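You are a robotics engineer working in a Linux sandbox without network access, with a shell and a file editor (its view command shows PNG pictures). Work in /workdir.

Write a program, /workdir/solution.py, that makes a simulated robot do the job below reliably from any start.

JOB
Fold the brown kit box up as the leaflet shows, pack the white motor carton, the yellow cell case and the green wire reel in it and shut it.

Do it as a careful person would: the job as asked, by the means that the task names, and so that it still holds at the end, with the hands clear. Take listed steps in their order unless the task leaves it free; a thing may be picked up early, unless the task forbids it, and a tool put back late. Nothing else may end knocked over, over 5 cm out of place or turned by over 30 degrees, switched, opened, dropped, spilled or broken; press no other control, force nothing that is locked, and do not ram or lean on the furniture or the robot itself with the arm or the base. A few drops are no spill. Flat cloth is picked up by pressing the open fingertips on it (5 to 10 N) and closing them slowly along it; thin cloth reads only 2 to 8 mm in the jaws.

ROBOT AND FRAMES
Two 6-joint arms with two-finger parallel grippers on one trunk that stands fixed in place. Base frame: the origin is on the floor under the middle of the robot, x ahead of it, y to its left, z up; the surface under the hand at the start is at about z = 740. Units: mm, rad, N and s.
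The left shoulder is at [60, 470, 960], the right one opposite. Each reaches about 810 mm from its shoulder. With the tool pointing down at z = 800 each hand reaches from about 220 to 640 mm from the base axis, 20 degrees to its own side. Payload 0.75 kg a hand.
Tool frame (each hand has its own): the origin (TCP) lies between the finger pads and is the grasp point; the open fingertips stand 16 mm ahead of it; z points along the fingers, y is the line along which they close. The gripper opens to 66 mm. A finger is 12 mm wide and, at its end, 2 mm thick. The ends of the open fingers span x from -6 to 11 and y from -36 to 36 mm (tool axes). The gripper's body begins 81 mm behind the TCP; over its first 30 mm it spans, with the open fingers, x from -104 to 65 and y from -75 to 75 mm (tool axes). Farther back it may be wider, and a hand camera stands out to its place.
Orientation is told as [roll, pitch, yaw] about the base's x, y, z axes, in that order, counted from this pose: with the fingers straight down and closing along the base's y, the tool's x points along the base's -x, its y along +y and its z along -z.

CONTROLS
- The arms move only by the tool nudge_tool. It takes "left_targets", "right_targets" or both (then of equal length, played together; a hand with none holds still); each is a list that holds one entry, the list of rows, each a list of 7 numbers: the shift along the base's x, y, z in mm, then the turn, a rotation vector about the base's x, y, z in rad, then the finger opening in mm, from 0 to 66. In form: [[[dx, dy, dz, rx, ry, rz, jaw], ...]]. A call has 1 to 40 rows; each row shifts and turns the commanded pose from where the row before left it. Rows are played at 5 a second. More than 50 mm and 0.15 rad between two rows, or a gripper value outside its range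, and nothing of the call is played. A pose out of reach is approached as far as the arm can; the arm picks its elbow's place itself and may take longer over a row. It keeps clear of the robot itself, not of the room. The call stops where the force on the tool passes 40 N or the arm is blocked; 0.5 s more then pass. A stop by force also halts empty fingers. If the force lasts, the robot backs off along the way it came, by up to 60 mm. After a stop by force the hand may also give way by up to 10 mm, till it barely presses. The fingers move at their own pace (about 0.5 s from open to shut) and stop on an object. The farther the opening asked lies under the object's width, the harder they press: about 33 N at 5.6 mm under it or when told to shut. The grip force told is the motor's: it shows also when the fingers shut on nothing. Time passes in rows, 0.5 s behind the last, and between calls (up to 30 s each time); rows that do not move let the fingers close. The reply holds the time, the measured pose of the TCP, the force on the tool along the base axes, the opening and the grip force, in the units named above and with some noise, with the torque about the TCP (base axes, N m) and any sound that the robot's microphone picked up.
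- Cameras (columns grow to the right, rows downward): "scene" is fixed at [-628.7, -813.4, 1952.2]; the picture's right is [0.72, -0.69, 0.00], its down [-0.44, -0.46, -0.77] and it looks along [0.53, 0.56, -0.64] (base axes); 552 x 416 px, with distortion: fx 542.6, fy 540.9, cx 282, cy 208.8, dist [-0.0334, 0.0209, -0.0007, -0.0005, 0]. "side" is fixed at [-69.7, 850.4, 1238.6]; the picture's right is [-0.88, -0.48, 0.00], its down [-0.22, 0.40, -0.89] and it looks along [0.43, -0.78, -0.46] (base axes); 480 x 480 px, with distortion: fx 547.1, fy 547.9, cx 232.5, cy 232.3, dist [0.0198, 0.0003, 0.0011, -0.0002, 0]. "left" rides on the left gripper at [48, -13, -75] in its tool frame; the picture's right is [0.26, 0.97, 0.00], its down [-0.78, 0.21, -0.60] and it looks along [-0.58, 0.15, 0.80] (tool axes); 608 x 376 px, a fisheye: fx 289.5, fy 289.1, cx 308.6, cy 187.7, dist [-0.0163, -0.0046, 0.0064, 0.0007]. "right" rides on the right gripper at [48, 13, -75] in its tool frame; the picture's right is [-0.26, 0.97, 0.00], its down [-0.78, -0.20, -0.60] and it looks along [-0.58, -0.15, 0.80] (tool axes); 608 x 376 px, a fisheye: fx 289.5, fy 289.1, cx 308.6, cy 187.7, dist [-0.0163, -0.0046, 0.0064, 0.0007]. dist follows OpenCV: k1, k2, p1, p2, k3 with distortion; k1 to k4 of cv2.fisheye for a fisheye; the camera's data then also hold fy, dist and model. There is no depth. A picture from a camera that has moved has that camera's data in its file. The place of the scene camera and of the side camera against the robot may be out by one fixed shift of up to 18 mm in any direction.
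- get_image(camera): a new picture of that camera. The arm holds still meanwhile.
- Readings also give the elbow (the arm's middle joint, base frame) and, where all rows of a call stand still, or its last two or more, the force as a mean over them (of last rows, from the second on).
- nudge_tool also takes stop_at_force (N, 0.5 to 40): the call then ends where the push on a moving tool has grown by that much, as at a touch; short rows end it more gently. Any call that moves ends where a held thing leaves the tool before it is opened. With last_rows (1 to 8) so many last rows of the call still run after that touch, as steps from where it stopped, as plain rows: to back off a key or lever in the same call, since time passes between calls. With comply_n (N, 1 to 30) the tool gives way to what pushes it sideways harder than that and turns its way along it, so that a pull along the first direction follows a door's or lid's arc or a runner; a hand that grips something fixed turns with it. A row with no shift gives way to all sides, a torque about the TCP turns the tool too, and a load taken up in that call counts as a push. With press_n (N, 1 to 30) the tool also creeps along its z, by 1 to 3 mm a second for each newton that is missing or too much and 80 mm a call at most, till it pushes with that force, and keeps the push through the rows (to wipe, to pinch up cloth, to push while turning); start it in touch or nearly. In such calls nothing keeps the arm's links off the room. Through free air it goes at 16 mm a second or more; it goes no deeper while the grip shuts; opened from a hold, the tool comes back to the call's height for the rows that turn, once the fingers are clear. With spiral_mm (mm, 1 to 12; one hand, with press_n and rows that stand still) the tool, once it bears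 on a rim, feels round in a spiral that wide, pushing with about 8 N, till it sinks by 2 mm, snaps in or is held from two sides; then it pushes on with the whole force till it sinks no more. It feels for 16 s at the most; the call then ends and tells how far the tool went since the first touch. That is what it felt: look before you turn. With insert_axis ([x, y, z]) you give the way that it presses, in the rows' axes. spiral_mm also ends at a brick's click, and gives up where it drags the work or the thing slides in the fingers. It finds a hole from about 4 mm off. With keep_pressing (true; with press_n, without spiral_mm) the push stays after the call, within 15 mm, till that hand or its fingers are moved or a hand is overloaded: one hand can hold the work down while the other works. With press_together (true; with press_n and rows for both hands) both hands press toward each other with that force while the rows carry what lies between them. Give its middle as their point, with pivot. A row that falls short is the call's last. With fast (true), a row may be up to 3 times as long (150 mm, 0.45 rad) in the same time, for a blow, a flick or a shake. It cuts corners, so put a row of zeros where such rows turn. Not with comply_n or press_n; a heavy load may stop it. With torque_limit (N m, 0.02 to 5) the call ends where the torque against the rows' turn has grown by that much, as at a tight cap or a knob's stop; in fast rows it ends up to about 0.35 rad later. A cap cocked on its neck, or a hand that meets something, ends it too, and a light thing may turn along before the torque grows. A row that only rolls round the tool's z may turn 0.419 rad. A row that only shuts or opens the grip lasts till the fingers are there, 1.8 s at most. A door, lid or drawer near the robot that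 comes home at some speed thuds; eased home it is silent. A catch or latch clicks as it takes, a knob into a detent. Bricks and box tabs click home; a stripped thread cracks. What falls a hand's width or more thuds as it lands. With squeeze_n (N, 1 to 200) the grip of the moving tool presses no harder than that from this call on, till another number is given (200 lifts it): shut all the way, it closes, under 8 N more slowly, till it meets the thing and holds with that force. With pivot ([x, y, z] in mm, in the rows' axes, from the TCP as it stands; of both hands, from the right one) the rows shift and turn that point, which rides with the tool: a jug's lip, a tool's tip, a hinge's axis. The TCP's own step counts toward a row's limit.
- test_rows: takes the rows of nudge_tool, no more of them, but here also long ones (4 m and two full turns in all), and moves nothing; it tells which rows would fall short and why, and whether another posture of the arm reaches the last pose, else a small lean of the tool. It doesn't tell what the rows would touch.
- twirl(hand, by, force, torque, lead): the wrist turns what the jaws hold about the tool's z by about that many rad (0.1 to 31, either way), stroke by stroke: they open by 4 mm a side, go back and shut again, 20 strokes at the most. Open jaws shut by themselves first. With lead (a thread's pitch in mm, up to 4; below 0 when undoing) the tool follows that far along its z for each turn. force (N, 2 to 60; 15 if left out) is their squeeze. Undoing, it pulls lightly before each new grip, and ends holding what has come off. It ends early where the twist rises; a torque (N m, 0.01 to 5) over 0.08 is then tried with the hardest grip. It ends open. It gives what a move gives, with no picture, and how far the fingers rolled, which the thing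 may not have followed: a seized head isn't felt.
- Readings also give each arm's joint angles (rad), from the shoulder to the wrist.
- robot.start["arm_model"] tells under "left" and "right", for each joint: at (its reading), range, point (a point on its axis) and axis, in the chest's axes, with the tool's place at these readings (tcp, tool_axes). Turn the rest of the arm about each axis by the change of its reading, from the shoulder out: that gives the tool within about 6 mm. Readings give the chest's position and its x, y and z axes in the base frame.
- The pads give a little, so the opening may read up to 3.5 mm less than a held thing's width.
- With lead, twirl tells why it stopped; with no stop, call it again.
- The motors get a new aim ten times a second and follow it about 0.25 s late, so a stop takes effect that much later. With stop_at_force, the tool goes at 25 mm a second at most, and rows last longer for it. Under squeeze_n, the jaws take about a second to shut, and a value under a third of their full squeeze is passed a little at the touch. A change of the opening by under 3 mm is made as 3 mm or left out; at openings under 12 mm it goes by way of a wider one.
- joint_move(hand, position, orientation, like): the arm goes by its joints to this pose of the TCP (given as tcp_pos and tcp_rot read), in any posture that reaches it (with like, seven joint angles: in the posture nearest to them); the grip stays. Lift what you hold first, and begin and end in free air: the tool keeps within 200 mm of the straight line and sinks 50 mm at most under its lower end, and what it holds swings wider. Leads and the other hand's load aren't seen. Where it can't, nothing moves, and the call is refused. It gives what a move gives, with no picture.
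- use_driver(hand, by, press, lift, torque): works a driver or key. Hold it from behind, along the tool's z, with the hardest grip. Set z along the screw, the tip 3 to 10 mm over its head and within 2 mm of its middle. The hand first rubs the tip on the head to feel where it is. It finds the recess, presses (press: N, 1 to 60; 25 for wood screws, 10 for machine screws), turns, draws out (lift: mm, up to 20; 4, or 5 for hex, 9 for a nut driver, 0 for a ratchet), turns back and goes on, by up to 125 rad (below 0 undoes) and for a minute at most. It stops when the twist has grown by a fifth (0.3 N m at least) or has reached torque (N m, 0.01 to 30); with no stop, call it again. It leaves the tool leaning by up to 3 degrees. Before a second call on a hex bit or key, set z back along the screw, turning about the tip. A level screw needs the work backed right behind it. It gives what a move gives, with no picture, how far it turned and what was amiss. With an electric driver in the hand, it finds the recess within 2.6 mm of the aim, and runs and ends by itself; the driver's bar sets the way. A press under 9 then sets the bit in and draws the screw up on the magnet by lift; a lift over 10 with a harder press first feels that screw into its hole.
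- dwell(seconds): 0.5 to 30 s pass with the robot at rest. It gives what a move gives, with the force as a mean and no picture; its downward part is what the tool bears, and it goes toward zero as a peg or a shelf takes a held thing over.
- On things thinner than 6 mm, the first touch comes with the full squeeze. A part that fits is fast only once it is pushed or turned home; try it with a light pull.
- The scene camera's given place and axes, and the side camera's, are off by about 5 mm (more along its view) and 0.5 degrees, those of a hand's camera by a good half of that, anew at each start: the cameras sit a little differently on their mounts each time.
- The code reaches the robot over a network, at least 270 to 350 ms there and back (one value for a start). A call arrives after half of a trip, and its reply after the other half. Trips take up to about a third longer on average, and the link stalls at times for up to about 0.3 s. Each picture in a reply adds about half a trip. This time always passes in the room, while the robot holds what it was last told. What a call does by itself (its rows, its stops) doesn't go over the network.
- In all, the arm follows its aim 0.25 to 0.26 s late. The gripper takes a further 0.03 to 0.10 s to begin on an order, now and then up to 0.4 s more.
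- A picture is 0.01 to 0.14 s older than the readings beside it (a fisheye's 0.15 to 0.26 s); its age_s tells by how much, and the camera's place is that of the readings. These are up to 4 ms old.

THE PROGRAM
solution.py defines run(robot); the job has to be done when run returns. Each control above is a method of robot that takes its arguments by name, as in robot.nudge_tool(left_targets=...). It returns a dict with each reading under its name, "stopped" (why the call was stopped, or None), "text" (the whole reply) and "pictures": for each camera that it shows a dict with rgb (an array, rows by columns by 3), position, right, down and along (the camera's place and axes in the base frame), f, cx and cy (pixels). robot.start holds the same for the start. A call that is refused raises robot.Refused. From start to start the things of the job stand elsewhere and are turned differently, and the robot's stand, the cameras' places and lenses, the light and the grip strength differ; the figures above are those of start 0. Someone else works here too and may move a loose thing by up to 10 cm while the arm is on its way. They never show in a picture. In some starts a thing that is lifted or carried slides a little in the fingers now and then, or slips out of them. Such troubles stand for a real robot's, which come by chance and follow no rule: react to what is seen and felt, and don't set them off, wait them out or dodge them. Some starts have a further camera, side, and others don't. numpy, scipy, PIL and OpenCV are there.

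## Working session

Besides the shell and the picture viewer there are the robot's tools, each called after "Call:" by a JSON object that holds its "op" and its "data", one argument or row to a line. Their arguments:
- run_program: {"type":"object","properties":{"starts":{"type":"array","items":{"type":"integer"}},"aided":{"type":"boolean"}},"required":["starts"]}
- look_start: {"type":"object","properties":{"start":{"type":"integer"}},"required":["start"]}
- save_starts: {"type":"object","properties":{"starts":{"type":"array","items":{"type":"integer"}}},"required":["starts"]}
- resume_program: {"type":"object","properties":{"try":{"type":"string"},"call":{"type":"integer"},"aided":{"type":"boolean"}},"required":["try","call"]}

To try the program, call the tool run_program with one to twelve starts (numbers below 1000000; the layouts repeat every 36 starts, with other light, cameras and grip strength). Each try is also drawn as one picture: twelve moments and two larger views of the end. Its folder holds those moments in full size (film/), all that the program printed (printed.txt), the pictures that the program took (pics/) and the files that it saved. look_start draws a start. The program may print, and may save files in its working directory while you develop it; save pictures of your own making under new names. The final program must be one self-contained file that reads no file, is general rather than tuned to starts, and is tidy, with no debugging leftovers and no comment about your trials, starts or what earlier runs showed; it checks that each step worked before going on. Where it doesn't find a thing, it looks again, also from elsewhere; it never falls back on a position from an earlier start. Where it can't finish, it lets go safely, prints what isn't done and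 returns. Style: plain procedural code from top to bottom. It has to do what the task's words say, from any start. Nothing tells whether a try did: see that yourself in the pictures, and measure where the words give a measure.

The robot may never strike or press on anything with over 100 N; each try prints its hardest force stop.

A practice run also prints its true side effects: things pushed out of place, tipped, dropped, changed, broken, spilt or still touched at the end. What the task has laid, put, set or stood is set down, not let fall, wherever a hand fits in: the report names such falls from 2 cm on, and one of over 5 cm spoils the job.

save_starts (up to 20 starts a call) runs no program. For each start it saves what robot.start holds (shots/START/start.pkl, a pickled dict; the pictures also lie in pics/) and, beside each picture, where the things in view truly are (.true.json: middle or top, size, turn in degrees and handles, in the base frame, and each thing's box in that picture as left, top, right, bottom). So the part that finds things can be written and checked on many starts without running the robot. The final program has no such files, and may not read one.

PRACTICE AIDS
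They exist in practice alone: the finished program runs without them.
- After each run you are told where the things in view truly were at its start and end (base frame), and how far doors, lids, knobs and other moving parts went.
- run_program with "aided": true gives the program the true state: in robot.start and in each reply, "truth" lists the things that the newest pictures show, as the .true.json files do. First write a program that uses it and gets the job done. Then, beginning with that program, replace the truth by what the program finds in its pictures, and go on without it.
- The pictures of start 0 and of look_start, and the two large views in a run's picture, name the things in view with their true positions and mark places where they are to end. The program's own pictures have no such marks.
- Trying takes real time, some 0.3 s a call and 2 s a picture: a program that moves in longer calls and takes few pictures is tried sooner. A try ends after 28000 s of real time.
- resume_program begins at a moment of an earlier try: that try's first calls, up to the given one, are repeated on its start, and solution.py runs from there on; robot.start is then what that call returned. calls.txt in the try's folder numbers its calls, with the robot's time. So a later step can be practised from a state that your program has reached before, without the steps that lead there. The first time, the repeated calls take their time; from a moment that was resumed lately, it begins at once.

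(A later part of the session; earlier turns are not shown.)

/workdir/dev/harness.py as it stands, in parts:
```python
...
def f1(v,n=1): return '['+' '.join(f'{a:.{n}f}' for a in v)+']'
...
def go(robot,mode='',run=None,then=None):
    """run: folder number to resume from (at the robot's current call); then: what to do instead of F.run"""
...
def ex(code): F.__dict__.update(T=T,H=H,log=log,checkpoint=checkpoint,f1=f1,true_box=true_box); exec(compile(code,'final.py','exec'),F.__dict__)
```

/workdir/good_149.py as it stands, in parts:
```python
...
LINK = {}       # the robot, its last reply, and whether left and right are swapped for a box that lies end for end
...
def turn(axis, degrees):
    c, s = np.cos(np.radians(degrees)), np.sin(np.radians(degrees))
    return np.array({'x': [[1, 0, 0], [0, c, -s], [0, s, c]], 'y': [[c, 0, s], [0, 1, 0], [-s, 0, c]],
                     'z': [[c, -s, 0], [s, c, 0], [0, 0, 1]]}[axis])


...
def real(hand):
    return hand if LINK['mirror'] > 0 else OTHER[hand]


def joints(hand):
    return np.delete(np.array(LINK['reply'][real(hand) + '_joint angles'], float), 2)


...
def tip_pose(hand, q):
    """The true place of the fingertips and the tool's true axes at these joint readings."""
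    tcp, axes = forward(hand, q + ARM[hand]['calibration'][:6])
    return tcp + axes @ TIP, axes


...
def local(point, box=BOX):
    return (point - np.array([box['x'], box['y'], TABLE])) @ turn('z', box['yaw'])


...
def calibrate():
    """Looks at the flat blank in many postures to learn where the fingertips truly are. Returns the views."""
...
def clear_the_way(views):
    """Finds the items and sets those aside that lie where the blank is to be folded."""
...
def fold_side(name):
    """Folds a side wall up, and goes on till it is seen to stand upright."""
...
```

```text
truly, at the start (base frame, mm): brown kit box middle [450.0, 220.0, 741.0], turned 176.0 degrees; white motor carton middle [588.0, 501.0, 755.0], turned 64.0 degrees; brown kit box inside top [450.0, 218.0, 743.0], turned 176.0 degrees; yellow cell case middle [436.0, -302.0, 751.0], turned 157.0 degrees; green wire reel middle [412.0, 469.0, 754.0], turned 18.0 degrees; brown kit box inner wall middle [462.0, 391.0, 741.0], turned to 0.0 degrees (shut 90.0, open 0.0); brown kit box right front ear middle [348.0, 345.0, 741.0], turned to -0.0 degrees (shut 90.0, open 0.0); brown kit box wall top middle [460.0, 364.0, 741.0], turned to -0.0 degrees (shut 90.0, open 0.0); brown kit box front wall middle [458.0, 336.0, 741.0], turned to -0.0 degrees (shut 90.0, open 0.0); brown kit box right lid wing middle [332.0, -3.0, 741.0], turned to 0.0 degrees (shut 90.0, open 0.0); brown kit box right back ear middle [331.0, 113.0, 741.0], turned to 0.0 degrees (shut 90.0, open 0.0); brown kit box lid middle [433.0, -7.0, 741.0], turned to 0.0 degrees (shut 90.0, open 0.0); brown kit box left front ear middle [569.0, 329.0, 741.0], turned to -0.0 degrees (shut 90.0, open 0.0); brown kit box right side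 middle [339.0, 228.0, 741.0], turned to 0.0 degrees (shut 90.0, open 0.0); brown kit box lid flap middle [425.0, -113.0, 741.0], turned to 0.0 degrees (shut 90.0, open 0.0); brown kit box back wall middle [441.0, 104.0, 741.0], turned to -0.0 degrees (shut 90.0, open 0.0)
truly, at the end (base frame, mm): brown kit box middle [467.0, 20.0, 741.0], turned 90.0 degrees; white motor carton middle [486.0, 53.0, 758.0], turned -180.0 degrees; brown kit box inside top [465.0, 20.0, 743.0], turned 90.0 degrees; yellow cell case middle [484.0, -11.0, 754.0], turned 0.0 degrees; green wire reel middle [415.0, 20.0, 757.0], turned 18.0 degrees; brown kit box right lid wing middle [464.0, 103.0, 769.0], turned to 87.9 degrees (shut 90.0, open 0.0); brown kit box right side middle [466.0, 107.0, 766.0], turned to 90.5 degrees (shut 90.0, open 0.0); brown kit box left lid wing middle [465.0, -62.0, 769.0], turned to 88.1 degrees (shut 90.0, open 0.0); brown kit box left side middle [467.0, -66.0, 766.0], turned to 91.3 degrees (shut 90.0, open 0.0); brown kit box right back ear middle [378.0, 79.0, 766.0], turned to 89.6 degrees (shut 90.0, open 0.0); brown kit box left back ear middle [378.0, -39.0, 765.0], turned to 89.6 degrees (shut 90.0, open 0.0); brown kit box lid middle [461.0, 20.0, 788.0], turned to 91.8 degrees (shut 90.0, open 0.0); brown kit box right front ear middle [555.0, 78.0, 766.0], turned to 89.6 degrees (shut 90.0, open 0.0); brown kit box left front ear middle [555.0, -36.0, 765.0], turned to 89.6 degrees (shut 90.0, open 0.0); brown kit box back wall middle [375.0, 20.0, 766.0], turned to 89.9 degrees (shut 90.0, open 0.0); brown kit box wall top middle [555.0, 21.0, 791.0], turned to 88.5 degrees (shut 90.0, open 0.0)
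truly, parts that move: brown kit box inner wall turns from 90 (shut) to 0 (open) degrees: 0 at the start, 0 to 138.8 on the way, 90.7 at the end; brown kit box right front ear turns from 90 (shut) to 0 (open) degrees: -0 at the start, -73.2 to 154.5 on the way, 89.6 at the end; brown kit box wall top turns from 90 (shut) to 0 (open) degrees: -0 at the start, -0.1 to 92.4 on the way, 88.5 at the end; brown kit box front wall turns from 90 (shut) to 0 (open) degrees: -0 at the start, -7.5 to 90.7 on the way, 89.4 at the end; brown kit box right lid wing turns from 90 (shut) to 0 (open) degrees: 0 at the start, 0 to 128.7 on the way, 87.9 at the end; brown kit box right back ear turns from 90 (shut) to 0 (open) degrees: 0 at the start, -73.2 to 154.8 on the way, 89.6 at the end; brown kit box lid turns from 90 (shut) to 0 (open) degrees: 0 at the start, -1.2 to 91.9 on the way, 91.8 at the end; brown kit box left front ear turns from 90 (shut) to 0 (open) degrees: -0 at the start, -73.8 to 155 on the way, 89.6 at the end
The box is folded, packed and shut.

start 113: the program ran to its end; ended at 1254 s after 656 calls; force stops 0; side effects: none; picture: runs/151_start113/film.png
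truly, at the start (base frame, mm): brown kit box middle [467.0, 64.0, 741.0], turned 0.0 degrees; white motor carton middle [645.0, 442.0, 755.0], turned 177.0 degrees; brown kit box inside top [467.0, 66.0, 743.0], turned 0.0 degrees; yellow cell case middle [516.0, -276.0, 751.0], turned -17.0 degrees; green wire reel middle [476.0, 453.0, 754.0], turned 57.0 degrees; brown kit box left front ear middle [356.0, -54.0, 741.0], turned to -0.0 degrees (shut 90.0, open 0.0); brown kit box left side middle [356.0, 64.0, 741.0], turned to 0.0 degrees (shut 90.0, open 0.0); brown kit box front wall middle [467.0, -52.0, 741.0], turned to -0.0 degrees (shut 90.0, open 0.0); brown kit box wall top middle [467.0, -80.0, 741.0], turned to -0.0 degrees (shut 90.0, open 0.0); brown kit box inner wall middle [467.0, -108.0, 741.0], turned to 0.0 degrees (shut 90.0, open 0.0); brown kit box left lid wing middle [365.0, 294.0, 741.0], turned to 0.0 degrees (shut 90.0, open 0.0); brown kit box left back ear middle [356.0, 180.0, 741.0], turned to 0.0 degrees (shut 90.0, open 0.0); brown kit box lid middle [467.0, 291.0, 741.0], turned to 0.0 degrees (shut 90.0, open 0.0); brown kit box back wall middle [467.0, 180.0, 741.0], turned to -0.0 degrees (shut 90.0, open 0.0); brown kit box right front ear middle [578.0, -54.0, 741.0], turned to -0.0 degrees (shut 90.0, open 0.0); brown kit box lid flap middle [467.0, 398.0, 741.0], turned to 0.0 degrees (shut 90.0, open 0.0)
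truly, at the end (base frame, mm): brown kit box middle [460.0, -16.0, 741.0], turned 90.0 degrees; white motor carton middle [479.0, 14.0, 758.0], turned -180.0 degrees; brown kit box inside top [458.0, -16.0, 743.0], turned 90.0 degrees; yellow cell case middle [475.0, -49.0, 754.0], turned -179.0 degrees; green wire reel middle [406.0, -15.0, 757.0], turned 57.0 degrees; brown kit box left lid wing middle [457.0, -99.0, 769.0], turned to 87.9 degrees (shut 90.0, open 0.0); brown kit box left side middle [460.0, -102.0, 766.0], turned to 90.3 degrees (shut 90.0, open 0.0); brown kit box right lid wing middle [458.0, 67.0, 769.0], turned to 88.1 degrees (shut 90.0, open 0.0); brown kit box right side middle [460.0, 70.0, 766.0], turned to 91.3 degrees (shut 90.0, open 0.0); brown kit box left back ear middle [371.0, -75.0, 766.0], turned to 89.6 degrees (shut 90.0, open 0.0); brown kit box right back ear middle [372.0, 43.0, 765.0], turned to 89.6 degrees (shut 90.0, open 0.0); brown kit box left front ear middle [548.0, -73.0, 766.0], turned to 89.6 degrees (shut 90.0, open 0.0); brown kit box lid middle [455.0, -16.0, 788.0], turned to 91.7 degrees (shut 90.0, open 0.0); brown kit box right front ear middle [548.0, 41.0, 765.0], turned to 89.6 degrees (shut 90.0, open 0.0); brown kit box back wall middle [368.0, -16.0, 766.0], turned to 90.0 degrees (shut 90.0, open 0.0); brown kit box wall top middle [548.0, -16.0, 791.0], turned to 89.7 degrees (shut 90.0, open 0.0)
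truly, parts that move: brown kit box left front ear turns from 90 (shut) to 0 (open) degrees: -0 at the start, -76 to 154.9 on the way, 89.6 at the end; brown kit box left side turns from 90 (shut) to 0 (open) degrees: 0 at the start, 0 to 160.2 on the way, 90.3 at the end; brown kit box front wall turns from 90 (shut) to 0 (open) degrees: -0 at the start, -6.2 to 90.7 on the way, 89.4 at the end; brown kit box wall top turns from 90 (shut) to 0 (open) degrees: -0 at the start, -0.1 to 92.1 on the way, 89.7 at the end; brown kit box inner wall turns from 90 (shut) to 0 (open) degrees: 0 at the start, 0 to 139 on the way, 89.4 at the end; brown kit box left lid wing turns from 90 (shut) to 0 (open) degrees: 0 at the start, 0 to 128.9 on the way, 87.9 at the end; brown kit box left back ear turns from 90 (shut) to 0 (open) degrees: 0 at the start, -75.9 to 154.8 on the way, 89.6 at the end; brown kit box lid turns from 90 (shut) to 0 (open) degrees: 0 at the start, -1.1 to 91.8 on the way, 91.7 at the end
The box is folded, packed and shut.

start 114: the program ran to its end; ended at 1270 s after 652 calls; force stops 0; side effects: none; picture: runs/151_start114/film.png
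truly, at the start (base frame, mm): brown kit box middle [385.0, 111.0, 741.0], turned 150.0 degrees; white motor carton middle [320.0, 371.0, 755.0], turned -158.0 degrees; brown kit box inside top [384.0, 109.0, 743.0], turned 150.0 degrees; yellow cell case middle [301.0, -320.0, 751.0], turned -92.0 degrees; green wire reel middle [443.0, 452.0, 754.0], turned -102.0 degrees; brown kit box back wall middle [327.0, 10.0, 741.0], turned to -0.0 degrees (shut 90.0, open 0.0); brown kit box lid middle [271.0, -86.0, 741.0], turned to -0.0 degrees (shut 90.0, open 0.0); brown kit box right back ear middle [231.0, 66.0, 741.0], turned to 0.0 degrees (shut 90.0, open 0.0); brown kit box right lid wing middle [182.0, -38.0, 741.0], turned to 0.0 degrees (shut 90.0, open 0.0); brown kit box left back ear middle [423.0, -45.0, 741.0], turned to 0.0 degrees (shut 90.0, open 0.0); brown kit box left lid wing middle [357.0, -139.0, 741.0], turned to 0.0 degrees (shut 90.0, open 0.0); brown kit box right side middle [289.0, 167.0, 741.0], turned to 0.0 degrees (shut 90.0, open 0.0); brown kit box lid flap middle [218.0, -178.0, 741.0], turned to 0.0 degrees (shut 90.0, open 0.0); brown kit box right front ear middle [348.0, 268.0, 741.0], turned to -0.0 degrees (shut 90.0, open 0.0); brown kit box left side middle [481.0, 55.0, 741.0], turned to 0.0 degrees (shut 90.0, open 0.0); brown kit box inner wall middle [471.0, 259.0, 741.0], turned to 0.0 degrees (shut 90.0, open 0.0)
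truly, at the end (base frame, mm): brown kit box middle [464.0, 12.0, 741.0], turned 90.0 degrees; white motor carton middle [482.0, 47.0, 758.0], turned 0.0 degrees; brown kit box inside top [462.0, 12.0, 743.0], turned 90.0 degrees; yellow cell case middle [479.0, -20.0, 754.0], turned -1.0 degrees; green wire reel middle [411.0, 14.0, 757.0], turned -102.0 degrees; brown kit box right side middle [464.0, 98.0, 766.0], turned to 90.5 degrees (shut 90.0, open 0.0); brown kit box right lid wing middle [462.0, 95.0, 768.0], turned to 87.9 degrees (shut 90.0, open 0.0); brown kit box left lid wing middle [462.0, -70.0, 768.0], turned to 88.1 degrees (shut 90.0, open 0.0); brown kit box left side middle [464.0, -74.0, 766.0], turned to 91.3 degrees (shut 90.0, open 0.0); brown kit box right back ear middle [376.0, 71.0, 766.0], turned to 89.7 degrees (shut 90.0, open 0.0); brown kit box left back ear middle [376.0, -46.0, 765.0], turned to 89.7 degrees (shut 90.0, open 0.0); brown kit box right front ear middle [553.0, 69.0, 766.0], turned to 89.6 degrees (shut 90.0, open 0.0); brown kit box lid middle [459.0, 12.0, 788.0], turned to 91.8 degrees (shut 90.0, open 0.0); brown kit box left front ear middle [552.0, -45.0, 765.0], turned to 89.6 degrees (shut 90.0, open 0.0); brown kit box back wall middle [373.0, 12.0, 766.0], turned to 90.1 degrees (shut 90.0, open 0.0); brown kit box wall top middle [553.0, 12.0, 791.0], turned to 85.8 degrees (shut 90.0, open 0.0)
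truly, parts that move: brown kit box back wall turns from 90 (shut) to 0 (open) degrees: -0 at the start, -2.3 to 90.5 on the way, 90.1 at the end; brown kit box lid turns from 90 (shut) to 0 (open) degrees: -0 at the start, -1.2 to 91.9 on the way, 91.8 at the end; brown kit box right back ear turns from 90 (shut) to 0 (open) degrees: 0 at the start, -75 to 155.2 on the way, 89.7 at the end; brown kit box right lid wing turns from 90 (shut) to 0 (open) degrees: 0 at the start, 0 to 129.4 on the way, 87.9 at the end; brown kit box left back ear turns from 90 (shut) to 0 (open) degrees: 0 at the start, -73.1 to 155.6 on the way, 89.7 at the end; brown kit box left lid wing turns from 90 (shut) to 0 (open) degrees: 0 at the start, 0 to 128.7 on the way, 88.1 at the end; brown kit box right side turns from 90 (shut) to 0 (open) degrees: 0 at the start, 0 to 159.9 on the way, 90.5 at the end; brown kit box lid flap turns from 90 (shut) to 0 (open) degrees: 0 at the start, 0 to 165.5 on the way, 94.5 at the end
packing the motor carton: the motor carton is not in the fingers
The box is folded, packed and shut.

start 115: the program ran to its end; ended at 1306 s after 694 calls; force stops 0; side effects: none; picture: runs/151_start115/film.png
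truly, at the start (base frame, mm): brown kit box middle [472.0, 63.0, 741.0], turned 149.0 degrees; white motor carton middle [691.0, 274.0, 755.0], turned -141.0 degrees; brown kit box inside top [471.0, 62.0, 743.0], turned 149.0 degrees; yellow cell case middle [391.0, -355.0, 751.0], turned 157.0 degrees; green wire reel middle [371.0, 304.0, 754.0], turned -40.0 degrees; brown kit box right front ear middle [438.0, 221.0, 741.0], turned to -0.0 degrees (shut 90.0, open 0.0); brown kit box lid middle [355.0, -132.0, 741.0], turned to 0.0 degrees (shut 90.0, open 0.0); brown kit box right lid wing middle [267.0, -82.0, 741.0], turned to 0.0 degrees (shut 90.0, open 0.0); brown kit box wall top middle [547.0, 187.0, 741.0], turned to -0.0 degrees (shut 90.0, open 0.0); brown kit box front wall middle [532.0, 163.0, 741.0], turned to -0.0 degrees (shut 90.0, open 0.0); brown kit box right side middle [377.0, 120.0, 741.0], turned to 0.0 degrees (shut 90.0, open 0.0); brown kit box lid flap middle [300.0, -223.0, 741.0], turned to 0.0 degrees (shut 90.0, open 0.0); brown kit box inner wall middle [561.0, 210.0, 741.0], turned to 0.0 degrees (shut 90.0, open 0.0); brown kit box back wall middle [412.0, -37.0, 741.0], turned to -0.0 degrees (shut 90.0, open 0.0); brown kit box left lid wing middle [440.0, -187.0, 741.0], turned to 0.0 degrees (shut 90.0, open 0.0); brown kit box right back ear middle [317.0, 21.0, 741.0], turned to 0.0 degrees (shut 90.0, open 0.0)
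truly, at the end (base frame, mm): brown kit box middle [461.0, 16.0, 741.0], turned 90.0 degrees; white motor carton middle [478.0, 44.0, 758.0], turned -180.0 degrees; brown kit box inside top [460.0, 16.0, 743.0], turned 90.0 degrees; yellow cell case middle [479.0, -18.0, 754.0], turned 0.0 degrees; green wire reel middle [407.0, 14.0, 757.0], turned -24.0 degrees; brown kit box right side middle [461.0, 102.0, 766.0], turned to 90.0 degrees (shut 90.0, open 0.0); brown kit box right lid wing middle [459.0, 99.0, 768.0], turned to 87.9 degrees (shut 90.0, open 0.0); brown kit box left side middle [461.0, -70.0, 766.0], turned to 91.3 degrees (shut 90.0, open 0.0); brown kit box left lid wing middle [459.0, -67.0, 768.0], turned to 88.1 degrees (shut 90.0, open 0.0); brown kit box right back ear middle [373.0, 75.0, 766.0], turned to 89.9 degrees (shut 90.0, open 0.0); brown kit box left back ear middle [373.0, -43.0, 765.0], turned to 89.9 degrees (shut 90.0, open 0.0); brown kit box right front ear middle [549.0, 73.0, 766.0], turned to 89.6 degrees (shut 90.0, open 0.0); brown kit box lid middle [457.0, 16.0, 787.0], turned to 91.8 degrees (shut 90.0, open 0.0); brown kit box left front ear middle [550.0, -41.0, 765.0], turned to 89.6 degrees (shut 90.0, open 0.0); brown kit box back wall middle [370.0, 16.0, 766.0], turned to 90.4 degrees (shut 90.0, open 0.0); brown kit box wall top middle [550.0, 16.0, 791.0], turned to 90.0 degrees (shut 90.0, open 0.0)
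truly, parts that move: brown kit box right front ear turns from 90 (shut) to 0 (open) degrees: -0 at the start, -74.2 to 154.5 on the way, 89.6 at the end; brown kit box lid turns from 90 (shut) to 0 (open) degrees: 0 at the start, -1.1 to 91.8 on the way, 91.8 at the end; brown kit box right lid wing turns from 90 (shut) to 0 (open) degrees: 0 at the start, 0 to 129.4 on the way, 87.9 at the end; brown kit box wall top turns from 90 (shut) to 0 (open) degrees: -0 at the start, -0.1 to 94.8 on the way, 90 at the end; brown kit box front wall turns from 90 (shut) to 0 (open) degrees: -0 at the start, -6.2 to 90.7 on the way, 89.4 at the end; brown kit box right side turns from 90 (shut) to 0 (open) degrees: 0 at the start, 0 to 159.6 on the way, 90 at the end; brown kit box lid flap turns from 90 (shut) to 0 (open) degrees: 0 at the start, 0 to 165.6 on the way, 94.3 at the end; brown kit box inner wall turns from 90 (shut) to 0 (open) degrees: 0 at the start, 0 to 139.8 on the way, 89.2 at the end
The box is folded, packed and shut.
```

```bash
cd /workdir; grep -n "^def bend_side" -A62 final.py; grep -n "^def follow" -A40 final.py; head -c 600 runs/151_start109/calls.txt; grep -n -i "stop" runs/151_start109/calls.txt | head -5 | cut -c1-300
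```

```text
966:def bend_side(name, peak, attempt):
967-    """One pad bends a side wall over to the peak angle, while the other hand holds the blank."""
968-    hand, leaning, crease, outward, length, _, _ = FLAPS[name]
969-    frame, origin = turn('z', outward), np.r_[crease, 1.5]
970-    rolled = frame @ turn('y', 6)
971-    axes = rolled @ frame.T @ lean(*leaning)
972-
973-    def at(angle, clear=0, share=1, rise=0):
974-        """The outer pad on the wall at this angle, or clear outside it, with a share of the force that it takes."""
975-        (c, s), arm, apart = heading(angle), length - 8, np.interp(angle, [40, 95], [60, 18])
976-        if angle < 90:
977-            x, z = length * c + 1.5 * s, max(length * s - 1.5 * c - 8, -1)
978-            push = [-share * np.interp(angle, [30, 70], [9, 3.5]), 0, 0]
979-        else:
980-            x, z = arm * c + 1.5 * s, arm * s - 1.5 * c
981-            force = share * ((1.25 * angle + 22) / arm + np.interp(angle, [125, 145], [0, 8]))
982-            push = [-force * s, 0, force * c]
983-        half = rolled @ [apart / 2, 0, 0]
984-        return pose(origin + frame @ [x + clear, 0, z + 5 * heading(leaning[1])[1] + rise] - half, axes, apart,
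985-                    frame @ push, TIP + axes.T @ half)
986-
987-    pin(OTHER[hand], *FLAPS[name][5:], 20)
988-    if BOX[name] < 20 + 20 * (attempt % 2):
989-        start_flap(name)
990-    first, angles = BOX[name], np.r_[12:36:3, 36:130:6, 130:peak:2, peak, peak]
991-    travel({hand: at(first, 10, 0, 25)}, TABLE + (30 if first == 13 else 105))
992-    approach = ((10, 0, 14), (10, 0, 6), (9, 0, 1), (6, 0, 0), (3, 0, 0), (0, 0.1, 0), (0, 0.3, 0))
993-    bend = [at(angle, 0, min(1, 0.3 + (angle - first) / 16)) for angle in angles if first < angle <= peak]
994-    follow({hand: [at(first, *key) for key in approach] + bend}, squeeze_n=200)
995-    call('dwell', seconds=2)
996-    BOX[name] = 0.6 * (peak - 12)
997-    BOX.update({ear: -38 for ear in PANELS if PANELS[ear][0] == name})
998-    follow({hand: [at(angle, 0, (angle - 95) / (peak - 95)) for angle in np.linspace(peak, 95, 9)[1:]]
999-            + [at(95, clear, 0, rise) for clear, rise in ((6, 0), (10, 2), (11, 12), (11, 30), (11, 55))]})
1000-    lift(OTHER[hand], 70)
1001-
1002-
1003-def fold_ear(name, peak):
1004-    """Pinches an ear of an upright side wall from above and turns it in."""
1005-    sx, sy = 1 if name[-1] == '+' else -1, -1 if name.startswith('front') else 1
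1006-    hand, radius = ('left', 42) if sy < 0 else ('right', 39)
1007-    pin(OTHER[hand], (0, 225 if sy < 0 else -165), (100 * sy, 10, 90 * sy), 8)
1008-
1009-    def at(angle, jaw, z=30):
1010-        tip = np.array([86.5 * sx, 88 * sy, 0]) + turn('z', angle * sx * sy) @ [0, sy * radius, z]
1011-        return (*eased(hand, world(tip), turned(lean((90 + max(angle, -10)) * sx * sy, 0))), jaw)
1012-
1013-    found, first = np.clip(BOX[name], -30, 90), np.clip(BOX[name], -10, 90)
1014-    travel({hand: at(found, 56, 70)})
1015-    follow({hand: [at(found, 56, z) for z in (55, 42, 30, 30)] + [at(first, jaw) for jaw in (50, 30, 0, 0, 0)]},
1016-           squeeze_n=200)
1017-    if not 1 < gap(hand) < 8:
1018-        raise Trouble(f'the {name} panel is not between the fingers')
1019-    follow({hand: [at(angle, 0) for angle in np.r_[np.linspace(first, peak, 24)[1:], peak]]})
1020-    call('dwell', seconds=2)
1021-    BOX[name] = 88
1022-    follow({hand: [at(angle, 0) for angle in np.linspace(peak, 88, 9)[1:]]
1023-            + [at(88, 24, z) for z in (30, 30, 45, 65, 90)]})
1024-    lift(OTHER[hand])
1025-
1026-
1027-def astride(inside, z, tilt, apart, inward=0, down=0, jaw=None):
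1028-    """The left hand over the front wall: its inner fingertip so far inside the crease, the hand leaning out by tilt."""
223:def follow(paths, **options):
224-    """Plays each hand's path of (tip, axes, jaw[, push[, at]]); a shorter path holds its end."""
225-    count = max(len(path) for path in paths.values())
226-    paths = {hand: (path + path[-1:] * count)[:count] for hand, path in paths.items()}
227-    for start in range(0, count, 40):
228-        kept = {hand: dict(ARM[hand]) for hand in paths}
229-        try:
230-            rows = {real(hand) + '_targets': [[command_row(hand, *pose) for pose in path[start:start + 40]]]
231-                    for hand, path in paths.items()}
232-            if 'would fall short' in call('test_rows', **rows)['text']:
233-                raise Trouble('a pose is out of reach')
234-            reply = call('nudge_tool', **rows, **options)
235-        except (Trouble, LINK['robot'].Refused) as why:
236-            ARM.update(kept)
237-            raise Trouble(str(why)) from None
238-        stop = (reply['stopped'] or 'out of reach' in reply['text'] and 'a pose was out of reach'
239-                or has_eased_off() and 'the robot has eased off')
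240-        if stop:
241-            for hand in SIDE:
242-                reset_command(hand)
243-            if 'left the tool' not in stop:
244-                raise Trouble(stop)
245-            played = start + int(stop.split('row ')[1].split()[0])
246-            return follow({hand: paths[hand][min(played, count - 1):] if hand in paths else [ARM[hand]['last']]
247-                           for hand in SIDE}, **options)
248-
249-
250-def straight(start, end, jaw, twist=0.1):
251-    """A straight path between two poses."""
252-    shift, spin = end[0] - start[0], rotvec(end[1] @ start[1].T)
253-    count = int(max(np.linalg.norm(shift) / 35, np.linalg.norm(spin) / twist)) + 1
254-    return [(start[0] + shift * k, rotation(spin * k) @ start[1], jaw) for k in np.arange(1, count + 1) / count]
255-
256-
257-def swing(hand, start, end, jaw):
258-    """A free path whose turn follows the joints, so that the wrist never wraps round."""
259-    first = inverse(hand, start[0] - start[1] @ TIP, start[1], ARM[hand]['q'])
260-    last = inverse(hand, end[0] - end[1] @ TIP, end[1])
261-    if first is None or last is None:
262-        raise Trouble(f'the {real(hand)} hand cannot reach the place')
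263-    poses = [forward(hand, first + (last - first) * k)[1] for k in np.linspace(0, 1, 9)]
1 0.2 s test_rows
2 2.7 s nudge_tool
3 3.1 s get_image
4 3.7 s get_image
5 5.2 s test_rows
6 8.0 s nudge_tool
7 8.4 s get_image
8 9.0 s test_rows
9 11.9 s nudge_tool
10 12.3 s get_image
11 12.9 s test_rows
12 16.0 s nudge_tool
13 16.3 s get_image
14 16.9 s test_rows
15 20.4 s nudge_tool
16 20.8 s get_image
17 21.4 s test_rows
18 24.1 s nudge_tool
19 24.4 s get_image
20 25.0 s test_rows
21 29.9 s nudge_tool
22 30.3 s get_image
23 30.8 s test_rows
24 33.4 s nudge_tool
25 33.7 s get_image
26 34.3 s test_rows
27 37.8 s nudge_tool
28 38.2 s get_image
29 38.8 s test_rows
30 42.1 s nudge_tool
31 42.5
```

```bash
cd /workdir; cat dev/wrapper.py; cat dev/harness.py; cat dev/mkres.sh; cat dev/l.sh; grep -n "^FLAPS" -A8 final.py; grep -n "^def pin(" -A22 final.py
```

```text
import sys; sys.path.insert(0,'/workdir/dev')
import harness
def run(robot): harness.go(robot,'')
"""dev wrapper round the final program: logging, truth, resume. MODE: 'truth' replaces what look() finds."""
import sys,pickle,glob,copy,time,traceback; sys.path.insert(0,'/workdir/dev')
import numpy as np, cv2, off, boxm
F=off.load(); H=dict(n=0,rec=[],true=None,items={},pics=0); T0=time.time()
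NAMES={'wire reel':'green wire reel','motor carton':'white motor carton','cell case':'yellow cell case'}
OLD={n:n.replace('front ear','fear').replace('back ear','bear') for n in list(F.PANELS)[1:]}
def log(*a):
    with open('log.txt','a') as f: print(*a,file=f)
def f1(v,n=1): return '['+' '.join(f'{a:.{n}f}' for a in v)+']'
def state(): return copy.deepcopy(dict(ARM={h:{k:v for k,v in a.items() if k!='brightest'} for h,a in F.ARM.items()},BOX=F.BOX,ITEM=F.ITEM,mirror=F.LINK['mirror'],true=H['true'],items=H['items'],off=H.get('off'),seen=F.LINK.get('seen')))
def true_box():
    b=H['true']; m=F.LINK['mirror']
    if not b: return None
    sw=lambda n:n if m>0 or n[-1] not in'+-' else n[:-1]+('-' if n[-1]=='+' else '+')
    return dict(x=b['x'],y=b['y']*m,yaw=np.degrees(b['yaw']) if m>0 else 180-np.degrees(b['yaw']),**{n:np.degrees(b.get(OLD[sw(n)],0)) for n in OLD})
def true_item(n):
    t=H['items'].get(n); m=F.LINK['mirror']; return t and np.array([t['centre'][0],t['centre'][1]*m,t['yaw']*m,t['centre'][2],t['tilt']])
def fresh(n): return OLD[n if F.LINK['mirror']>0 or n[-1] not in'+-' else n[:-1]+('-' if n[-1]=='+' else '+')] in H['fresh']
def take_truth(r):
    if 'truth' in r:
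        T={t['name']:t for t in r['truth']}; H['true']=boxm.box_from_truth(T,H['true']); H['T']=T; H.setdefault('fresh',set()).update(k for k,v in boxm.TN.items() if 'brown kit box '+v in T)
        H['items'].update({n:T[m] for n,m in NAMES.items() if m in T})
def where():
    f=[x for x in traceback.extract_stack() if x.filename.endswith('final.py') and x.name not in('call','follow','travel','lift','work','take_picture','both_pictures','<lambda>','<listcomp>','both')]
    return (f[-1].name+':'+str(f[-1].lineno)) if f else '-'
class Proxy:
    def __init__(s,robot): s.r=robot; s.start=robot.start; s.Refused=robot.Refused
    def nudge_tool(s,**kw):
        k=H.get('split'); keys=[a for a in kw if a.endswith('_targets')]; n=len(kw[keys[0]][0])
        if not k or any(x.name in('travel','pin','lift') for x in traceback.extract_stack()[-5:]): return s.one(**kw)
        text=''
        for i in range(0,n,k):
            r=s.one(**{**kw,**{a:[kw[a][0][i:i+k]] for a in keys}}); text+=r['text']; s.get_image(H.get('cam','scene')); t=true_box(); log('      row',min(i+k,n),f1([t['x'],t['y'],t['yaw']%360]),angles(t))
            if r['stopped']: break
        return {**r,'text':text}
    def one(s,**kw):
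        try: r=s.r.nudge_tool(**kw)
        except s.Refused as e: H['n']+=1; log(H['n'],where(),'REFUSED',str(e)[:200]); raise
        H['n']+=1; F.LINK['reply']=r; out=[]; tb=true_box() if 0 else F.BOX; B=F.turn('z',tb.get('yaw',0))
        for h in F.SIDE:
            if F.real(h)+'_targets' in kw:
                p,R=F.tip_pose(h,F.joints(h)); a,Ra=F.aim(h); f=np.array(r[F.real(h)+'_force'])*[1,F.LINK['mirror'],1]
                out.append(f"{h[0]} {f1(F.local(p) if F.BOX else p)} d{f1((p-a)@B)} r{f1(np.degrees(F.rotvec(R@Ra.T))@B)} F{f1(f@B,0)} g{F.gap(h)}")
        extra=[l for l in r['text'].split('\n') if l and not l.startswith(('t:','left_','right_','chest','left joints','right joints','stop'))]
        free=any(x.name=='travel' for x in traceback.extract_stack()[-6:])
        log(H['n'],('go ' if free else '')+where(),' | '.join(out),(r['stopped'] or '')[:90],extra or '')
        H['rec'].append(dict(kind='move',n=H['n'],free=free,at=where(),r={k:v for k,v in r.items() if k not in('pictures','truth')},hands=[h for h in F.SIDE if F.real(h)+'_targets' in kw],st=state())); return r
    def test_rows(s,**kw):
        r=s.r.test_rows(**kw); H['n']+=1
        if r.get('heard'): log(H['n'],'HEARD in test',r['heard'])
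        if 'fall short' in r['text']: log(H['n'],where(),'TEST',r['text'][:300])
        elif not H.get('shown'): H['shown']=1; log('test says',r['text'][:300])
        return r
    def dwell(s,**kw): H['n']+=1; return s.r.dwell(**kw)
    def get_image(s,camera):
        r=s.r.get_image(camera=camera); H['n']+=1; take_truth(r); p=dict(r['pictures'][camera]); p['rgb']=cv2.imencode('.png',p['rgb'])[1]
        H['rec'].append(dict(kind='pic',n=H['n'],cam=camera,at=where(),pic=p,st=state(),box=true_box(),items={n:true_item(n) for n in NAMES})); return r
def angles(b,t=None): return ' '.join(f"{OLD[n]}={b[n]:.0f}"+(f"/{t[n]:.0f}"+'?'*(not fresh(n)) if t else '') for n in OLD if abs(b[n])>3 or t and abs(t[n])>3)
def checkpoint():
    H['rec'].append(dict(kind='mark',n=H['n'],st=state(),bright={h:F.ARM[h]['brightest'] for h in F.SIDE} if not any(x['kind']=='mark' for x in H['rec']) else None,r={k:v for k,v in F.LINK['reply'].items() if k not in('pictures','truth')}))
def install(mode):
    look0,cal0,solve0,find0=F.look,F.calibrate,F.solve_calibration,F.find_item
    def look(*c):
        before=dict(F.BOX); seen=dict(F.LINK['seen']); H['fresh']=set(); v=look0(*c); t=true_box(); b=F.BOX
        H['rec'].append(dict(kind='look',n=H['n'],before=before,after=dict(b),changed=c,true=t,fresh=[n for n in OLD if fresh(n)],seen=seen))
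        if t:
            log(H['n'],'LOOK',c,f1([t['x'],t['y'],t['yaw']%360]),'err',f1([b['x']-t['x'],b['y']-t['y'],F.wrapped(b['yaw']-t['yaw'])]),angles(b,t))
            if 'truth' in mode:
                o=H.get('off',np.zeros(2)); e=np.array([b['x']-t['x'],b['y']-t['y']])-o; b.update({n:t[n] for n in OLD if fresh(n)})
                if np.abs(e).max()>5 or abs(F.wrapped(b['yaw']-t['yaw']))>2: log('   LOOK pose replaced'); b.update(x=t['x']+o[0],y=t['y']+o[1],yaw=t['yaw'])
                F.LINK['seen']=dict(b)
        else: log(H['n'],'LOOK',c,f1([b['x'],b['y'],b['yaw']%360]),angles(b))
        checkpoint(); return v
    def solve(views):
        r=solve0(views); t=true_box(); b=F.BOX
        log(H['n'],'CAL',len(views),' '.join(f'{h[0]}{m:.1f}' for h,m in r),'err',t and f1([b['x']-t['x'],b['y']-t['y'],F.wrapped(b['yaw']-t['yaw'])]))
        if t: H['off']=np.array([b['x']-t['x'],b['y']-t['y']])
        for h in F.SIDE: c=F.ARM[h]['calibration']; log('   ',h,f1(c[:6]*1000),f1(c[6:9]),f1(c[9:]*1000))
        return r
    def find(view,name,*a):
        p,s=find0(view,name,*a); t=true_item(name)
        if a: log(H['n'],'ITEM',name,f1(p),f'{s:.2f}','true',t is not None and f1(t))
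        return p,s
    def glance(h):
        b0=dict(F.BOX)
        try: glance0(h)
        finally:
            t=true_box(); b=F.BOX; o=H.get('off',np.zeros(2))
            log(H['n'],'GLANCE',h,'moved',f1([b[k]-b0[k] for k in('x','y','yaw')]),'err',t and f1([b['x']-t['x']-o[0],b['y']-t['y']-o[1],F.wrapped(b['yaw']-t['yaw'])]))
    glance0=F.glance; F.glance=glance
    F.look,F.solve_calibration,F.find_item=look,solve,find
def go(robot,mode='',run=None,then=None):
    """run: folder number to resume from (at the robot's current call); then: what to do instead of F.run"""
    install(mode); P=Proxy(robot); take_truth(robot.start)
    try:
        if robot.start['t']>0 and run:
            rec=pickle.load(open(glob.glob(f"/workdir/runs/{run[0]}_start{__import__(chr(111)+chr(115)).getcwd().split(chr(116))[-1]}/rec.pkl")[0],'rb')); marks=[x for x in rec if x['kind']=='mark']; x=[x for x in marks if x['n']==run[1]][-1]; st=x['st']
            F.LINK.update(robot=P,reply=x['r'],heard='',packed=False,pressed=False,mirror=st['mirror']); F.ARM.update(st['ARM']); F.BOX.update(st['BOX']); F.ITEM.update(st['ITEM']); H.update(n=run[1],true=st['true'],items=st['items'],off=st['off']); F.LINK['seen']=st['seen']
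            for h in F.SIDE: F.ARM[h]['brightest']=marks[0]['bright'][h]
            checkpoint(); then()
        elif then: F.LINK.update(robot=P,reply=robot.start,heard='',packed=False,pressed=False); F.take_over(1); then()
        else: F.run(P)
    except F.Trouble as e: log('TROUBLE',e); print('trouble',e)
    except Exception: log(traceback.format_exc()); raise
    finally: log('wall',round(time.time()-T0),'t',F.LINK['reply']['t']); pickle.dump(H['rec'],open('rec.pkl','wb'))
def T(tag,names=('front','top','inner','front ear+','front ear-'),cam='scene'):
    F.LINK['robot'].get_image(cam); t=true_box(); log('   T',tag,f1([t['x'],t['y'],t['yaw']%360]),' '.join(f'{t[n]:.0f}' for n in names))
def ex(code): F.__dict__.update(T=T,H=H,log=log,checkpoint=checkpoint,f1=f1,true_box=true_box); exec(compile(code,'final.py','exec'),F.__dict__)
# sh dev/mkres.sh RUN CALL names 'code'
cat > /workdir/solution.py <<F
import sys; sys.path.insert(0,'/workdir/dev')
import harness
harness.angles=lambda b,t=None:' '.join(f"{n}={b[n]:.0f}"+(f"/{t[n]:.0f}" if t else '') for n in '$3'.split(','))
def run(robot): harness.go(robot,'',('$1',$2),lambda: harness.ex('''
$4
'''))
F
# log of a run without free moves: sh dev/l.sh RUN|- [regex] [lo hi]
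python - "$@" <<'P'
import sys,glob,re
d=sorted(glob.glob('/workdir/runs/*'))[-1] if sys.argv[1]=='-' else glob.glob("/workdir/runs/*"+sys.argv[1].replace("/","_start")+("" if "/" in sys.argv[1] else "_*"))[0]
pat=sys.argv[2] if len(sys.argv)>2 else '.'; lo=int(sys.argv[3]) if len(sys.argv)>3 else 0; hi=int(sys.argv[4]) if len(sys.argv)>4 else 99999; print('==',d[14:])
for l in open(d+'/log.txt'):
    w=l.split()
    if not w or not re.search(pat,l) or (w[0].isdigit() and (not lo<=int(w[0])<=hi or (w[1]=='go' and 'go' not in pat and 'stopped' not in l and 'REFUSED' not in l))): continue
    print(re.sub(r'\.0\b','',l.rstrip()).replace('the force on the tool passed its limit','force')[:int(__import__("os").environ.get("W",230))])
P
868:FLAPS = {'side+': ('right', (-90, 4), (86.5, 56), 0, 49, (-60, -20), (90, 36, -50)),
869-         'side-': ('left', (90, 8), (-86.5, -66), 180, 49, (54, 10), (-90, 34, -45)),
870-         'inner': ('left', (180, 3), (0, -147.4), -90, 45.6, (0, 25), (-90, 35, -82))}
871-
872-# The grips on the tray's walls: the hand, its place and its lean, and the wall's thickness.
873-GRIPS = {'upright': ('left', (50, -88), (180, 4), 10), 'front': ('left', (50, -88), (180, 26), 10),
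874-         'side+': ('left', (86.5, -30), (-90, 20), 3), 'side-': ('right', (-86.5, -30), (-90, 20), 3)}
875-
876-
921:def pin(hand, spot, leaning, force, level=3):
922-    """Holds the box down with shut fingertips, on a face that lies so high."""
923-    axes = eased(hand, world([*spot, level]), turned(lean(*leaning)))[1]
924-    keys = (11, 0), (4, 0), (0, 0), (0, 4), (0, 8), (0, force), (0, force)
925-    travel({hand: (world([*spot, level + 22]), axes, 0)})
926-    follow({hand: [(world([*spot, level + z]), axes, 0, (0, 0, -push)) for z, push in keys]}, squeeze_n=200)
927-
928-
929-def start_flap(name):
930-    """Breaks the crease of a flat flap: one pad pushes on its edge, then the hand pinches it and rolls inward."""
931-    hand, leaning, crease, outward, length, held, _ = FLAPS[name]
932-    frame, apart, most = turn('z', outward), length + 16, 36 if name == 'inner' else 24
933-    to_holder = unit(np.r_[held - length * heading(outward) - crease, 0])
934-
935-    def at(roll, clear=0, rise=0, inward=0, down=0, jaw=16):
936-        """The inner fingertip 16 mm inside the crease and the outer one at the edge, the lower one on its ground."""
937-        rolled = frame @ turn('y', -roll)
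938-        half, axes = rolled @ [apart / 2, 0, 0], rolled @ frame.T @ lean(*leaning)
939-        z = max(3, -apart * heading(roll)[1]) + 5 * heading(leaning[1])[1] + rise
940-        return pose(np.r_[crease, z] + frame @ [clear - 16, 0, 0] + half, axes, min(length + jaw, 66),
941-                    inward * to_holder - [0, 0, down], TIP + axes.T @ half * np.clip(-roll / 2 - 1.3, -1, 1))
942-
943-    travel({hand: at(-6, 0, 105)})
```

```bash
cd /workdir; cat > solution.py <<'EOF'
import sys,os; sys.path.insert(0,'/workdir/dev')
import harness, numpy as np
F=harness.F; H=harness.H
def ang(b,t=None):
    s=' '.join(f"{n}={b[n]:.0f}"+(f"/{t[n]:.0f}" if t else '') for n in('side+','side-','front ear-','back ear-'))
    if t is None:
        r=F.LINK['reply']; B=F.turn('z',b['yaw'])
        for h in F.SIDE:
            f=np.array(r[F.real(h)+'_force'])*[1,F.LINK['mirror'],1]; p,R=F.tip_pose(h,F.joints(h))
            s+=f" {h[0]}{harness.f1(F.local(p),0)} F{harness.f1(f@B,0)}"
    return s
harness.angles=ang
def run(robot): harness.go(robot,'',None,lambda: harness.ex('''
clear_the_way(calibrate())
fold_side('side+')
sf=start_flap
def start_flap(n):
    sf(n); H['split']=2
fold_side('side-')
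'''))
EOF
grep -n "#" good_149.py | cut -c1-150; grep -n "open(\|import \|pickle\|load(" good_149.py
```

```text
17:TIP = np.array([3.0, 0.0, 16.0])                        # midway between the fingertips, in the tool frame
20:STIFFNESS = np.array([130, 200, 600, 36, 100, 25.0])    # N m for each rad
21:SAG = np.array([0, 3, 1.55, 12.8, 8.1, 60]) / 1000      # rad for each N m of the arm's weight
22:DEAD_BAND = np.array([2.4, 7.6, 6.3, 1.75, 3.7, 3.4]) / 1000    # rad by which friction lets a joint trail its command
23:LOADED_BAND = np.array([0, 1.48, 0.17, 0, 0, 0]) / 1000         # and so much more for each N m that it bears
25:LINK = {}       # the robot, its last reply, and whether left and right are swapped for a box that lies end for end
26:ARM = {}        # for each hand: its commanded pose, its aim and its calibration
27:BOX = {}        # the box's place (x, y, yaw) and the angle of each crease
28:ITEM = {}       # for each item on the table: x, y, yaw
35:# ---------------------------------------------------------------- geometry and kinematics
148:# ---------------------------------------------------------------- moving the arms
207:    if push[2] < -7:    # a firm press has to outweigh the shoulder's friction while that joint lifts
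316:# ---------------------------------------------------------------- the box as a model of hinged panels
398:# ---------------------------------------------------------------- pictures
456:    arm['brightest'] = np.maximum(arm['brightest'], light + warmth)     # what has always been dark is the gripper
469:# ---------------------------------------------------------------- finding the box in pictures
608:# ---------------------------------------------------------------- finding the items in pictures
616:    yellow = binary_fill_holes((warmth > 0.25) & (hue < -0.25))     # the cell case with its label
666:# ---------------------------------------------------------------- looking
812:    if name == 'back':      # a lid that stands elsewhere than thought draws the whole box aside
832:    further = [(90, 290)] if 'flap' in changed else []  # the raised lid's flap stands close to the robot
859:# ---------------------------------------------------------------- folding
861:WORK = {'x': 408.0, 'y': 64.0, 'yaw': 180.0}        # where the side walls and the lid are raised
862:FRONT_WORK = {'x': 432.0, 'y': 42.0, 'yaw': 180.0}  # where the ears are folded and the front wall is rolled
863:LID_WORK = {'x': 420.0, 'y': -12.0, 'yaw': 116.0}   # where the raised lid's flap and wings are folded
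864:TRAY = {'x': 454.0, 'y': 15.0, 'yaw': 90.0}         # where the tray is packed and shut, its lid toward the robot
866:# For each flap: the hand that bends it and its lean, a point of its crease, its outward heading, its length, and
867:# the place and the lean of the other hand, which holds the blank down.
872:# The grips on the tray's walls: the hand, its place and its lean, and the wall's thickness.
1058:        if entered:     # the tabs go all the way only once the wall is let go
1076:    if BOX['front'] < 30:   # the shut fingers lift the wall from well under its edge and open on the way over it
1081:    else:                   # the outer finger sets the wall upright while the inner one stays clear above it
1091:    for z in (12, 9):       # a weak grip needs the longer lever near the inner wall's edge
1177:    BOX['back'] += 5    # pulled the other way, its creases would flatten
1241:# ---------------------------------------------------------------- the items
1385:# ---------------------------------------------------------------- shutting
1405:    else:   # a lid that has sprung open again leans further, so its wings have to go in sooner
1452:# ---------------------------------------------------------------- the job
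1500:        if attempt and name == 'side+' and BOX[name] < 20:  # the table's edge may have been in a finger's way
1530:    wing('wing-', (96, 64))     # the hand has to pass below the folded flap
1545:            bring_to({**TRAY, 'x': TRAY['x'] + 8 * min(attempt, 2)}, 7)   # the stand may have been in a hand's way
6:from itertools import product
8:import cv2
9:import numpy as np
10:from scipy.ndimage import binary_fill_holes
11:from scipy.optimize import least_squares
12:from scipy.spatial.transform import Rotation
```

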